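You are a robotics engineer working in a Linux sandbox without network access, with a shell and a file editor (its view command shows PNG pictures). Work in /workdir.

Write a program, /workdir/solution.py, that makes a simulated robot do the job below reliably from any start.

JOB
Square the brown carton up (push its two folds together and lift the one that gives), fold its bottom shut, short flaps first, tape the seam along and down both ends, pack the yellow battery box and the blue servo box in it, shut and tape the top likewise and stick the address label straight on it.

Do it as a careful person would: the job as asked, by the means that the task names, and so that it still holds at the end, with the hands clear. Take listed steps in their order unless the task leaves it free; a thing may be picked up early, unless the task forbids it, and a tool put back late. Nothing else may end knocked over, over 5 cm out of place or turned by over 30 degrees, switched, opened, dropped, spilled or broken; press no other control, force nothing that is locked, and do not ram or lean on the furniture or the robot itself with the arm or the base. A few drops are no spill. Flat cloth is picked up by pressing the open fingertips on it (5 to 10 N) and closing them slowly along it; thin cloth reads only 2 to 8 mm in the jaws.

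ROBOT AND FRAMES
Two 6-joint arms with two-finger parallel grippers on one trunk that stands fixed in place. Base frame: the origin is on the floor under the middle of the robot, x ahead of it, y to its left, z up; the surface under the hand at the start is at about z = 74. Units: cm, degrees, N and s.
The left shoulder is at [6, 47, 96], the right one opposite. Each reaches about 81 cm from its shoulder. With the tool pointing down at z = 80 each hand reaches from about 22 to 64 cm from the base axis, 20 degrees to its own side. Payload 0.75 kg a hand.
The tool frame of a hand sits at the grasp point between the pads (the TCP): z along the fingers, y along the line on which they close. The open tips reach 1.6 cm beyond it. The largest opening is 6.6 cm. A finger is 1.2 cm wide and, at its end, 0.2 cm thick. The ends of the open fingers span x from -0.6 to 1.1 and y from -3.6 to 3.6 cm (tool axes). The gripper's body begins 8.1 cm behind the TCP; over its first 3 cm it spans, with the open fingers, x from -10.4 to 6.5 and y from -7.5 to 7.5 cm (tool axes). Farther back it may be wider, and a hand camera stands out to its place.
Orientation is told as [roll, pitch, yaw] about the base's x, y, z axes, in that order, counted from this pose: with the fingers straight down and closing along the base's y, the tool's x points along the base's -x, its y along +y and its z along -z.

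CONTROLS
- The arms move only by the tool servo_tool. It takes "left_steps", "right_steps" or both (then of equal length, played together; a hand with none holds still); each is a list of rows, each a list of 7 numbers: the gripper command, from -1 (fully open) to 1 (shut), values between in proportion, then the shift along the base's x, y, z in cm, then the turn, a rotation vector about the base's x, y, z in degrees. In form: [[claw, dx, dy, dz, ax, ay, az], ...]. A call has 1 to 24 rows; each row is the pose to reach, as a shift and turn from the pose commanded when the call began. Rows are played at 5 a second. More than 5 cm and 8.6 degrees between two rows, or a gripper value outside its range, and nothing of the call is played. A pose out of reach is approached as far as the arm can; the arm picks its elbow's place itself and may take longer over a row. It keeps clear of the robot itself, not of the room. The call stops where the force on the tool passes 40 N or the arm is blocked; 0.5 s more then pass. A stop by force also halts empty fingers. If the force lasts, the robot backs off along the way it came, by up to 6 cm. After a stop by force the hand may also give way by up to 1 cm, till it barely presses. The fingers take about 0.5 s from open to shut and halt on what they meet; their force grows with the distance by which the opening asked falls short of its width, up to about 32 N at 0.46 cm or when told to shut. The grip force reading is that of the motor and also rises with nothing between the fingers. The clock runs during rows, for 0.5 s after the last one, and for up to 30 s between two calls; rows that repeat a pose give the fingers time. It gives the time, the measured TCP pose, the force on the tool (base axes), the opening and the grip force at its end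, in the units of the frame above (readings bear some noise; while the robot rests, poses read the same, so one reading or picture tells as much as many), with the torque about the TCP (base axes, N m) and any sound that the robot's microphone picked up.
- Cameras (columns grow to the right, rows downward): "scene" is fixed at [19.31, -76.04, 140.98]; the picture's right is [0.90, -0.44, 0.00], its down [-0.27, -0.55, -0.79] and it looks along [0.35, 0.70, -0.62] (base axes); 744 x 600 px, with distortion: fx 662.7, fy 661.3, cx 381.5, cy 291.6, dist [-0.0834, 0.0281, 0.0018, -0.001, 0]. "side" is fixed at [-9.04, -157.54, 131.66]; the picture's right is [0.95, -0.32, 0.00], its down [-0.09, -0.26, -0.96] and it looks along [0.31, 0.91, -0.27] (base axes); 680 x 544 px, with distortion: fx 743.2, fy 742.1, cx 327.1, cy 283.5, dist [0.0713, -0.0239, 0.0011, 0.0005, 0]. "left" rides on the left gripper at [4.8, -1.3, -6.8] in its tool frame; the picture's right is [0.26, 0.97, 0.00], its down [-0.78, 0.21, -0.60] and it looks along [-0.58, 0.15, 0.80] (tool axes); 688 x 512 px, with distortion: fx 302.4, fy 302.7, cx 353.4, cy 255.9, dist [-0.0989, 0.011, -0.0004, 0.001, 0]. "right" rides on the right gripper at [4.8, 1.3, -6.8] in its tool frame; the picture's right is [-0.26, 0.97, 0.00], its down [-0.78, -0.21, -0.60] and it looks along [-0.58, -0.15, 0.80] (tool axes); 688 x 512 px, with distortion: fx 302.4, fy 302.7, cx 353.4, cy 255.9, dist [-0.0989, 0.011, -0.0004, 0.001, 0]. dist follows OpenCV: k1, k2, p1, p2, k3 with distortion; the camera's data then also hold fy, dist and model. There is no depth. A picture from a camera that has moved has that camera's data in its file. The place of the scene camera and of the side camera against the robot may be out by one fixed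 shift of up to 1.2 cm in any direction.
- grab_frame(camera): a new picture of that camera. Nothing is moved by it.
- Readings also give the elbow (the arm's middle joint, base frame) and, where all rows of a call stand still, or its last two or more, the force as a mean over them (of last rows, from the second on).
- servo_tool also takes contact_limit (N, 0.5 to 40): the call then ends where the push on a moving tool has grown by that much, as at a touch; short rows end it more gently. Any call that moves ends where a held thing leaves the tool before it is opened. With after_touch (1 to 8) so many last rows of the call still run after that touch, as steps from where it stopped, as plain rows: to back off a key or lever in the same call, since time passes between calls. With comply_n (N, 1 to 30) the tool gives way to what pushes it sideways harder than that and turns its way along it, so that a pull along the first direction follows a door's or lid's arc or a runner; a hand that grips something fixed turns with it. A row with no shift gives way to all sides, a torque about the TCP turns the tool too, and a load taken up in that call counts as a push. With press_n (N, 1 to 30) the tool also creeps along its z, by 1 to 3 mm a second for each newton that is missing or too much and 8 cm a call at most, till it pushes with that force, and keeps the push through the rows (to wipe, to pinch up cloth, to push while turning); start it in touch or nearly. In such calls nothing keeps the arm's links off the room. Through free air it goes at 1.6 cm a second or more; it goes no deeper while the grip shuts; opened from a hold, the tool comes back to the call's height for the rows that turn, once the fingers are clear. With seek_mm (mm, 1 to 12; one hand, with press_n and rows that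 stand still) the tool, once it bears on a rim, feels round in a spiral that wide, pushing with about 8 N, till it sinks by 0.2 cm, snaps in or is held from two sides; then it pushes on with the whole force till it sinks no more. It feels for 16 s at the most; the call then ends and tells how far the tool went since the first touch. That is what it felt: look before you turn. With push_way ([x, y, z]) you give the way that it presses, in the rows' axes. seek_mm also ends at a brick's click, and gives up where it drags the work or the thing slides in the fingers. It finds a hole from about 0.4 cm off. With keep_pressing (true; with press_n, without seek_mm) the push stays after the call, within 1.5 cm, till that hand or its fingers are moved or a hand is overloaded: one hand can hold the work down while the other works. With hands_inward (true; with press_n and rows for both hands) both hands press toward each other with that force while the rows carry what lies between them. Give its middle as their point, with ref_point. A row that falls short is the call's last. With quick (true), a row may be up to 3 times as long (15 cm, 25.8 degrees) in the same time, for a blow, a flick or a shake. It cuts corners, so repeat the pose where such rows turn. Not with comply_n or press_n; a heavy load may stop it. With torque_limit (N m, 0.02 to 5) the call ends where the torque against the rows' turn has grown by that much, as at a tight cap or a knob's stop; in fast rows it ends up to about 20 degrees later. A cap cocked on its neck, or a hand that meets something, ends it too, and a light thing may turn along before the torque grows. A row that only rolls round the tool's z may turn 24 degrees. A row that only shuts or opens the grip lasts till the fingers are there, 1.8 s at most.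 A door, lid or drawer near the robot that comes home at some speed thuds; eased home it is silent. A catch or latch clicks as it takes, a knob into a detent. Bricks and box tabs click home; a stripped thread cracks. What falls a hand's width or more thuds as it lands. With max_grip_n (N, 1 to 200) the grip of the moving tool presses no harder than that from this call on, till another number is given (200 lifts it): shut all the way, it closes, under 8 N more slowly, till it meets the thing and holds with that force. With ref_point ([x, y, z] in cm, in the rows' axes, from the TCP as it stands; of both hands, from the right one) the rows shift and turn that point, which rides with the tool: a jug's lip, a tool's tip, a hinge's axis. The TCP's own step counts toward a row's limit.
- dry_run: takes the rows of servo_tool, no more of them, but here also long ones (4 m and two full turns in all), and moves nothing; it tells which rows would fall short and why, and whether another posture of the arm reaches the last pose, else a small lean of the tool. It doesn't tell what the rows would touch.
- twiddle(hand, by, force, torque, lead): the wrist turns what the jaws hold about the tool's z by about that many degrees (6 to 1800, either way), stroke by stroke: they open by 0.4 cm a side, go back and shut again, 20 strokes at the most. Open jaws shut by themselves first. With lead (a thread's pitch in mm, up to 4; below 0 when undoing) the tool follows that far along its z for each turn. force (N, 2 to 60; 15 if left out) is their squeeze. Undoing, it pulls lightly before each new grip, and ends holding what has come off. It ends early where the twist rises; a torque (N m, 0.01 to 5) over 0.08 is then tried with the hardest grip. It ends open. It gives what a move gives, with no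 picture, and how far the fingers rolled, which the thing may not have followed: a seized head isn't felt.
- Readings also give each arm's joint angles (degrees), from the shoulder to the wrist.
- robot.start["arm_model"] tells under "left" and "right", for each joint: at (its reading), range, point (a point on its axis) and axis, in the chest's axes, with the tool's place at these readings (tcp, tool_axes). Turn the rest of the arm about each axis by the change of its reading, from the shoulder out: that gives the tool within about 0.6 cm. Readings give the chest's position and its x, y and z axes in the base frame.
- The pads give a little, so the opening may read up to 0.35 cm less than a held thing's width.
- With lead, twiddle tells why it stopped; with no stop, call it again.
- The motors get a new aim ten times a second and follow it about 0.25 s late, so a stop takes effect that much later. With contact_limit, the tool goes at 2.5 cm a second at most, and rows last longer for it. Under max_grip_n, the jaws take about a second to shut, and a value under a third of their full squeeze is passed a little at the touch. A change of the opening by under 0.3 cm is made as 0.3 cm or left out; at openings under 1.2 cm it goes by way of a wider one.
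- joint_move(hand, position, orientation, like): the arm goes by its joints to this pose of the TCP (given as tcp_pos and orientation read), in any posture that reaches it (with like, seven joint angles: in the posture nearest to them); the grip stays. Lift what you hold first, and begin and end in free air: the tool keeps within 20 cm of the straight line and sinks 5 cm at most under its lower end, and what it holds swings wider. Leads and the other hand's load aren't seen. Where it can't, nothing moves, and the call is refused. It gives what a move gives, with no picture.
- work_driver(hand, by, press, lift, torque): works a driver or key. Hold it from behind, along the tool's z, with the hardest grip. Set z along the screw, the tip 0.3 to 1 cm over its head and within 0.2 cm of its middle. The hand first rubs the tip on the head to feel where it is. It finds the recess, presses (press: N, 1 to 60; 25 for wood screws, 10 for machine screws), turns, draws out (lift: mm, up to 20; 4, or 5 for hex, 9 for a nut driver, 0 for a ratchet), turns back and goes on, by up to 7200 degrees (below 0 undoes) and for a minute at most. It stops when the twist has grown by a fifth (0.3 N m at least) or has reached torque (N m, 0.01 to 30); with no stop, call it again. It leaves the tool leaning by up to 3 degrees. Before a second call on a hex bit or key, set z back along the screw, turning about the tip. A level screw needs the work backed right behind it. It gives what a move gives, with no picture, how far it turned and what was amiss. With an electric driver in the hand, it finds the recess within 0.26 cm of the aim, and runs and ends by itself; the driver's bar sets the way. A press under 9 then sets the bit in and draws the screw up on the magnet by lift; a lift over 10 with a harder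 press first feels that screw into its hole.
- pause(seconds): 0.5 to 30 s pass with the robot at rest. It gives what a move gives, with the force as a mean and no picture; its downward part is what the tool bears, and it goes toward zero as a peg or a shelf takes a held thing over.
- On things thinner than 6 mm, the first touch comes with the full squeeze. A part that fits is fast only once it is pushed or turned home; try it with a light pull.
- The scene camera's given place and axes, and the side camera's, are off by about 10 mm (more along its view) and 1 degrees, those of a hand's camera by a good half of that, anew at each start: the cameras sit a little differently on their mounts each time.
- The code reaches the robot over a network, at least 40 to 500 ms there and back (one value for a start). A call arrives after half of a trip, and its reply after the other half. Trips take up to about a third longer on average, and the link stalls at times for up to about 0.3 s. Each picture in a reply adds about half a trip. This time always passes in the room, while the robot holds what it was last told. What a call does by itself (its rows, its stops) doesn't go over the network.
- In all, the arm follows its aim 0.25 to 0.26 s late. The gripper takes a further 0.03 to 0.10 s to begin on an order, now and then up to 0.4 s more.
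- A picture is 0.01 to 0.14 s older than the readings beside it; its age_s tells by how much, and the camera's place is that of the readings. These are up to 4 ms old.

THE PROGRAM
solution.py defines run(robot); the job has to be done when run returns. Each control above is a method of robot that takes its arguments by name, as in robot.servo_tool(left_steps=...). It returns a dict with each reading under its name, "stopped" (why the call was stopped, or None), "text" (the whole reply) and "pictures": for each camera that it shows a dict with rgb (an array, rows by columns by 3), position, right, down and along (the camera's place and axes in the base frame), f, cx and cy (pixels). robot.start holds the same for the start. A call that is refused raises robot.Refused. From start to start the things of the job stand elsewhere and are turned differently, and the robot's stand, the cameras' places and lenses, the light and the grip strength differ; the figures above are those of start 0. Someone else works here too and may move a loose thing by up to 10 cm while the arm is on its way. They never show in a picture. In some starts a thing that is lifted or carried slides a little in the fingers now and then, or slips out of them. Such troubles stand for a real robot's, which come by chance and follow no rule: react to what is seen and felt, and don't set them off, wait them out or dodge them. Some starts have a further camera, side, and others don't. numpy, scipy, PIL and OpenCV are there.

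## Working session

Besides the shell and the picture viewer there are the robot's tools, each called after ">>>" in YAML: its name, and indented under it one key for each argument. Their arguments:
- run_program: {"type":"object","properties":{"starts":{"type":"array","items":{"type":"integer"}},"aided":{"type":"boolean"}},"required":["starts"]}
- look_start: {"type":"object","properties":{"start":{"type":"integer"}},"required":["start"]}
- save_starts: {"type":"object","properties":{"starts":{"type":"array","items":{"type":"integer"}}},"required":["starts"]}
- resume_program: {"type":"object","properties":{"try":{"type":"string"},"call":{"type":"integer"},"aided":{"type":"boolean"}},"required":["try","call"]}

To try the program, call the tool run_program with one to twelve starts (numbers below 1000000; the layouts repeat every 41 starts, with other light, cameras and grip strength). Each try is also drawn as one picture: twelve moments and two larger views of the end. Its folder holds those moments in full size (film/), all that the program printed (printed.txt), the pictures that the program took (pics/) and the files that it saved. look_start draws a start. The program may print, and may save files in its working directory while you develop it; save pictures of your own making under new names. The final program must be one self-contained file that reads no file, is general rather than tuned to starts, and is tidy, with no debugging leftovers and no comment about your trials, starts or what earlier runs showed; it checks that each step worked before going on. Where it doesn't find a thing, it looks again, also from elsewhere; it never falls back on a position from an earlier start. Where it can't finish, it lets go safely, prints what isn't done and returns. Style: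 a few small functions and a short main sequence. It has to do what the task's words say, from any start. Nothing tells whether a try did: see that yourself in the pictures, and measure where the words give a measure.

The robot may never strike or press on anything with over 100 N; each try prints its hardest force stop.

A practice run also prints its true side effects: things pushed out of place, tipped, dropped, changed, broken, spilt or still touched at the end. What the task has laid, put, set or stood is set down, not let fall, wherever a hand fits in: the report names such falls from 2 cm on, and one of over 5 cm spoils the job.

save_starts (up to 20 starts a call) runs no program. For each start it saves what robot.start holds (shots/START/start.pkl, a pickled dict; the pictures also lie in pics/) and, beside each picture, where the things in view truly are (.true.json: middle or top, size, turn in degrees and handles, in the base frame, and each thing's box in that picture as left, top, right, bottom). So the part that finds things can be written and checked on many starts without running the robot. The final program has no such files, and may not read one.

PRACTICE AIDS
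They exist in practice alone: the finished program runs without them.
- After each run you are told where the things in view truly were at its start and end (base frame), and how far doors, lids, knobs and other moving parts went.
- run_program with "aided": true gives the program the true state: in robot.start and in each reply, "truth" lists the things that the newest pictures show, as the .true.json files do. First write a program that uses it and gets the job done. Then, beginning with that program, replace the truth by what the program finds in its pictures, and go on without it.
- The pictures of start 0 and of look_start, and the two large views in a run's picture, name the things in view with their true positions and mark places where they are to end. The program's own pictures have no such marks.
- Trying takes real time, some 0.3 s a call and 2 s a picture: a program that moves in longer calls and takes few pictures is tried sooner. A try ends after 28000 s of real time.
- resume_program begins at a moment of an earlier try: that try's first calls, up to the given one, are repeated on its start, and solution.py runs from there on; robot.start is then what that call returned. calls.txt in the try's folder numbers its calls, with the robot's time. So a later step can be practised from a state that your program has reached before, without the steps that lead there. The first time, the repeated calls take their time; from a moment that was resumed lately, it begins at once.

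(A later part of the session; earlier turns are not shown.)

```bash
cd /workdir && wc -l src/*.py && ls
```

```text
  347 src/a_base.py
  214 src/b_sight.py
  115 src/c_fit.py
  106 src/d_things.py
  214 src/e_clear.py
  194 src/f_square.py
  294 src/g_flaps.py
  130 src/h_tape.py
  130 src/i_pack.py
  113 src/j_label.py
   48 src/k_main.py
  137 src/z_dev.py
 2042 total
b.sh
ba.py
ba2.py
ba3.py
cam.py
crop.py
dev.py
e.py
e_flip.py
fit.py
gun.py
k2.py
k3.py
kin.py
l.sh
lay.py
lay2.py
lib.py
m.sh
mont.py
o.py
off.py
old
pick_survey.py
pics
rep.py
runs
s.py
shots
solution.py
src
start0
summ.py
t.py
t10.py
t2.py
t3.py
t4.py
t5.py
t6.py
t7.py
t8.py
t9.py
tp.py
v
```

```bash
cd /workdir && cat src/a_base.py
```

```text
"""Sets up a flat carton, tapes its bottom, packs two boxes, tapes its top and sticks the label on.

Lengths are in cm, angles in degrees. A hand's pose is the point between its fingertips and its tool axes.
"""
import contextlib
import itertools

import cv2
import numpy as np
from scipy import ndimage
from scipy.optimize import least_squares
from scipy.spatial.transform import Rotation

X, Y, UP = np.eye(3)
DOWN = np.diag([-1.0, 1.0, -1.0])       # tool axes with the fingers straight down
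FLIP = np.diag([-1.0, -1.0, 1.0])       # half a roll of the hand
OPEN, SHUT = 6.6, 0.0                   # openings of the fingers
TABLE = 74.0
TIP = 1.6                               # from the TCP to the fingertips
FRICTION = np.array([0.17, 0.38, 0.45, 0.15, 0.3, 0.15])    # by how much each joint trails its command, unloaded
SAG = np.array([0, 1.6, -0.2, 0, 0, 0])                     # and by how much it hangs below it
JOINT_MIN = np.array([-175, -104, 16, -175, -105, -175])
JOINT_MAX = np.array([175, 70, 178, 175, 126, 175])
FINGER = np.array([[-0.6, 0, 0], [1.1, 0, 0], [-0.6, 0.3, 0], [1.1, 0.3, 0],       # from its inner face
                   [3.2, 0, -7], [-3.2, 0, -7], [3.2, 1.9, -7], [-3.2, 1.9, -7]])
PALM = np.array([[x, y, z] for x, half, z in ((1.5, 7.5, -9.7), (-1.5, 7.5, -9.7), (6.5, 2.5, -8.2), (-10.4, 2.1, -11),
                                              (-7, 2.1, -9.7), (0, 3, -21)) for y in (-half, 0, half)])


class Trouble(Exception):
    """A step did not work."""


# ---------------------------------------------------------------- geometry

def unit(v):
    v = np.asarray(v, float)
    return v / np.linalg.norm(v)


def spin(vector):
    """The rotation matrix of a rotation vector."""
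    return cv2.Rodrigues(np.radians(np.asarray(vector, float)))[0]


def turn(axis, angle):
    return spin(unit(axis) * angle)


def rotvec(R):
    return np.degrees(Rotation.from_matrix(R).as_rotvec())


def wrap(angle, period=360):
    return (angle + period / 2) % period - period / 2


def heading(angle):
    return turn(UP, angle) @ X


def bearing(v):
    return np.degrees(np.arctan2(v[1], v[0]))


def point(xy, z):
    return np.array([xy[0], xy[1], z], float)


def tool(z, y):
    """Tool axes with the fingers along z, closing along y."""
    z = unit(z)
    y = unit(np.asarray(y, float) - z * np.dot(y, z))
    return np.column_stack([np.cross(y, z), y, z])


def slant(way, dip):
    """Tool axes with the fingers pointing that way and dipped below the level, the camera underneath."""
    return tool(cos(dip) * unit(way) - sin(dip) * UP, np.cross(UP, way))


def hand_points(p, R, opening=OPEN):
    """Points on the outside of a hand."""
    finger = np.concatenate([a + np.linspace(0, 1, 6)[:, None] * (b - a)
                             for a, b in zip(FINGER[[1, 0, 3, 2]], FINGER[4:])]) + opening / 2 * Y
    return p + np.concatenate([finger, finger * [1, -1, 1], PALM]) @ R.T


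def extent(R, opening, way):
    """How far the fingertips stand out that way from the point between them."""
    tips = FINGER[:4] + opening / 2 * Y
    return (np.concatenate([tips, tips * [1, -1, 1]]) @ R.T @ way).max()


def cos(angle):
    return np.cos(np.radians(angle))


def sin(angle):
    return np.sin(np.radians(angle))


class Frame:
    """A place on the table, with the axes u (its heading) and v (to the left of that)."""

    def __init__(self, pose):
        self.pose = np.array(pose, float)
        self.u, self.v = heading(pose[2]), heading(pose[2] + 90)

    def at(self, u, v, height):
        return point(self.pose, TABLE + height) + u * self.u + v * self.v

    def local(self, points):
        return (points - self.at(0, 0, 0)) @ np.column_stack([self.u, self.v, UP])


# ---------------------------------------------------------------- the arms

class Arm:
    """One arm: its kinematics, where it truly is (p, R), and where it was last sent (aim, aim_R)."""

    def __init__(self, side):
        self.side = side
        self.mirror = np.array([1, 1, 1, 1, 1, 1] if side == 'right' else [-1, 1, 1, -1, 1, -1])
        self.shoulder = np.array([6, -47 * self.mirror[0], 96.0])
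        self.offset = np.zeros(6)       # true joint angles less the readings
        self.mount = np.zeros(6)        # shift and turn of the hand camera on its mount
        self.grip = OPEN
        self.busy = False               # holding the carton down

    def forward(self, q):
        a = q * self.mirror
        upper = spin(a[0] * UP) @ spin(a[1] * Y)
        fore = upper @ spin(a[2] * Y)
        R = fore @ spin(a[3] * UP) @ spin(a[4] * Y) @ spin(a[5] * UP)
        return self.shoulder + upper @ [5.95, 0, 30] + 30 * fore[:, 2] + (20 + TIP) * R[:, 2], R

    def joints(self, p, R, near=None):
        """The joint angles for a pose, or None beyond reach."""
        w = p - (20 + TIP) * R[:, 2] - self.shoulder
        waist, r, upper = bearing(w), np.hypot(w[0], w[1]), np.hypot(5.95, 30)
        c = (w @ w - upper ** 2 - 900) / (60 * upper)
        if abs(c) > 1:
            return None
        bend, crank = np.arccos(c), np.arctan2(5.95, 30)
        lift = np.degrees(np.arctan2(r, w[2]) - np.arctan2(30 * np.sin(bend), upper + 30 * np.cos(bend)) - crank)
        elbow = np.degrees(bend + crank)
        M = (spin(waist * UP) @ spin((lift + elbow) * Y)).T @ R
        pitch = np.degrees(np.arccos(np.clip(M[2, 2], -1, 1)))
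        q = np.array([waist, lift, elbow, bearing(M[:, 2]), pitch, bearing(M[2] * [-1, 1, 1])])
        both = [wrap(q) * self.mirror, wrap(q + [0, 0, 0, 180, -2 * pitch, 180]) * self.mirror]
        return both[0] if near is None else min(both, key=lambda s: np.abs(s - near).sum())

    def slack(self, p, R):
        """How far the nearest joint is from its end at this pose; below 0 it is out of reach."""
        q = self.joints(p, R)
        return -99.0 if q is None else min(np.min(q - JOINT_MIN), np.min(JOINT_MAX - q))

    def easier(self, p, R):
        """These tool axes or the same rolled half a turn, whichever twists the wrist less."""
        return min(R, R @ FLIP, key=lambda axes: 999 if self.slack(p, axes) < -90 else abs(self.joints(p, axes)[5]))

    def arc(self, start, end, n):
        """Poses at which each joint turns evenly, with the arm raised where the hand would swing low."""
        t = np.linspace(0, 1, n + 1)[:, None]
        for rise in range(0, 25, 3):
            poses = [self.forward(q) for q in start + t * (end - start) - rise * np.sin(np.pi * t) * np.eye(6)[1]]
            lowest = np.array([hand_points(p, R)[:, 2].min() for p, R in poses])
            if lowest.min() > min(lowest[0], lowest[-1], 100) - 0.7:
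                break
        return poses[1:]

    def true_pose(self, q, p, R, offset):
        """Where a pose that is read at these joint angles truly is."""
        (p0, R0), (p1, R1) = self.forward(q), self.forward(q + offset)
        return p + p1 - p0, R1 @ R0.T @ R

    def read(self, reply):
        r = {k[len(self.side) + 1:]: v for k, v in reply.items() if k.startswith(self.side + '_')}
        R = Rotation.from_euler('xyz', r['orientation'], degrees=True).as_matrix() @ DOWN
        self.q = np.delete(np.array(r['joint angles'], float), 2)
        self.reading = (self.q, np.array(r['tcp_pos']) + TIP * R[:, 2], R)
        self.p, self.R = self.true_pose(*self.reading, self.offset)
        self.force = np.array(r.get('mean force', r['force']), float)
        self.width = r['width']

    def rest(self):
        """After a stop, aim and command are where the hand is."""
        self.aim, self.aim_R = self.p, self.R
        self.told, self.told_R = self.reading[1:]
        self.last, self.lead = self.q + self.offset, np.zeros(6)

    def trim(self):
        """In free air, the next move makes up for what the hand misses its aim by."""
        self.told = self.told + self.p - self.aim
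        self.told_R = self.R @ self.aim_R.T @ self.told_R
        self.last = self.q + self.offset

    def commands(self, path, lead):
        """What to tell the arm for a path: less the joints' offsets and sag, and ahead by what friction holds back."""
        out = []
        for p, R, grip in path:
            q = self.joints(p, R, self.last)
            if q is None:
                raise Trouble(f'the {self.side} hand cannot reach {np.round(p)}')
            if lead:
                band = FRICTION + 0.52 * (sin(q[1] + 11) + sin(q[1] + q[2])) * np.eye(6)[1]
                self.lead = np.clip(self.lead + 8 * band * (q - self.last), -band, band)
            out.append((*self.forward(q - self.offset - SAG + self.lead), grip))
            self.last = q
        return out

    def rows(self, commands):
        """Rows for servo_tool, counted from what the arm was last told."""
        tcp, R0 = self.told - TIP * self.told_R[:, 2], self.told_R
        self.told, self.told_R = commands[-1][:2]
        return [[float(v) for v in (1 - 2 * grip / OPEN, *(p - TIP * R[:, 2] - tcp), *rotvec(R @ R0.T))]
                for p, R, grip in commands]


def interpolate(starts, goals, step, sweep):
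    """For each arm, evenly spaced poses from its start through its goals; the arms pass their goals together."""
    paths, now = {arm: [] for arm in goals}, starts
    for k in range(max(map(len, goals.values()))):
        to = {}
        for arm, stops in goals.items():
            stop = tuple(stops[min(k, len(stops) - 1)]) + (None,) * 3
            to[arm] = [old if new is None else new for old, new in zip(now[arm], stop)]
        turns = {arm: rotvec(to[arm][1] @ now[arm][1].T) for arm in goals}
        need = max(max(np.linalg.norm(to[arm][0] - now[arm][0]) / step, np.linalg.norm(turns[arm]) / sweep)
                   for arm in goals)
        for t in np.linspace(0, 1, max(1, int(np.ceil(need - 1e-6))) + 1)[1:]:
            for arm in goals:
                (p, R, _), (p1, _, grip) = now[arm], to[arm]
                paths[arm].append((p + t * (p1 - p), spin(t * turns[arm]) @ R, grip))
        now = to
    return paths


class Bot:
    """Moves both arms, in true coordinates."""

    def __init__(self, robot):
        self.robot = robot
        self.places, self.parking = {}, {}      # where things were last seen, and where they are out of the way
        self.corner, self.flaps = 2, np.zeros(4)    # the angles of the carton's corners and of its upper flaps
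        self.rim = None                         # how high the carton's rim is, once it stands
        self.taped = False                      # whether tape holds its upper flaps
        self.heard = ''
        self.L, self.R = self.arms = Arm('left'), Arm('right')
        self.note(robot.start)
        for arm in self.arms:
            arm.rest()

    def note(self, reply):
        self.reply = reply
        self.heard += ''.join(line for line in reply['text'].splitlines() if line.startswith('heard'))
        for arm in self.arms:
            arm.read(reply)

    def pause(self, seconds=0.5):
        self.note(self.robot.pause(seconds=seconds))

    def play(self, paths, free=False, lead=True, **options):
        """Plays a path for each arm. Gives the reason of a stop, or None."""
        feels = 'press_n' in options
        commands = {arm: arm.commands(path, lead and not feels) for arm, path in paths.items()}
        commands = interpolate({arm: (arm.told, arm.told_R, arm.grip) for arm in paths}, commands, 4.5, 8)
        for arm, path in paths.items():
            arm.aim, arm.aim_R, arm.grip = path[-1]
        for i in range(0, max(map(len, commands.values())), 24):
            rows = {arm.side + '_steps': arm.rows(c[i:i + 24]) for arm, c in commands.items()}
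            self.note(self.robot.servo_tool(**rows, **options))
            why = self.reply['stopped'] or ('out of reach' if 'out of reach' in self.reply['text'] else None)
            if why or feels:
                for arm in paths:
                    arm.rest()
            if why:
                return why
        if free:
            for arm in paths:
                arm.trim()
        return None

    def go(self, goals, step=2.5, sweep=5.5, **options):
        """Straight moves through goals = {arm: [(p, R, grip), ...]}; what is None or left out stays."""
        starts = {arm: (arm.aim, arm.aim_R, arm.grip) for arm in goals}
        return self.play(interpolate(starts, goals, step, sweep), **options)

    def move(self, arm, p=None, R=None, grip=None, **options):
        return self.go({arm: [(p, R, grip)]}, **options)

    def check(self, why):
        if why:
            raise Trouble(f'a move was cut short ({why})')

    def travel(self, goals):
        """A move through free air to goals = {arm: (p, R, grip)}."""
        ends = {arm: (arm.q + arm.offset, arm.joints(p, R)) for arm, (p, R, _) in goals.items()}
        if any(q is None for _, q in ends.values()):
            raise Trouble('a pose is out of reach')
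        n = int(max(np.abs(q1 - q0) @ [1.5, 1.5, 1.2, 0.7, 0.7, 0.7] for q0, q1 in ends.values()) / 6) + 3
        self.check(self.play({arm: [(p, R, goals[arm][2]) for p, R in arm.arc(*ends[arm], n)] for arm in goals},
                             free=True))

    def reach(self, goals, **options):
        """A straight move through free air that ends exactly at its goals."""
        self.check(self.go(goals, free=True, **options))
        for _ in range(2):
            off = [arm for arm in goals if np.linalg.norm(arm.aim - arm.p) > 0.2]
            if off:
                self.check(self.go({arm: [()] for arm in off}, free=True))

    def bear(self, arm, force, way=-UP, most=4.0):
        """The hand goes on along the way until it pushes with that force."""
        gone = 0
        while gone == 0 or force + arm.force @ way > 0.5:
            step = np.clip((force + arm.force @ way) / 20, 0.25, 0.7)
            gone += step
            if gone > most:
                raise Trouble('the hand meets nothing to press on')
            self.check(self.move(arm, arm.aim + step * way, step=0.5))

    def land(self, arm, p):
        """The hand comes down by small steps till it meets what is expected at p. Gives how much higher that was."""
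        self.reach({arm: [(p + 1.6 * UP,), (p + 0.9 * UP,)]}, step=1)
        free = arm.force[2]
        for height in np.arange(0.5, -1.3, -0.22):
            if self.move(arm, p + height * UP) or arm.p[2] - arm.aim[2] > 0.5 or arm.force[2] > max(free, 0) + 12:
                break
        print('   landed', arm.side, (arm.p - p)[2].round(2), 'aim', round(height, 2), 'F', free, arm.force[2])  #DEV
        return (arm.p - p) * UP

    def feel(self, arm, p):
        """The hand lands at p and lifts off again. Gives how much higher than p it has landed."""
        higher = self.land(arm, p)
        self.reach({arm: [(p + higher + 0.9 * UP,)]}, step=0.7)
        return higher

    def grip(self, arm, opening, force=200):
        """Moves only the fingers; what slides between them on the way does not end that. Gives their opening."""
        for _ in range(10):
            why = self.play({arm: [(arm.aim, arm.aim_R, opening)] * 6}, max_grip_n=force)
            if 'held thing' not in (why or ''):
                break
        self.check(why)
        return arm.width
```

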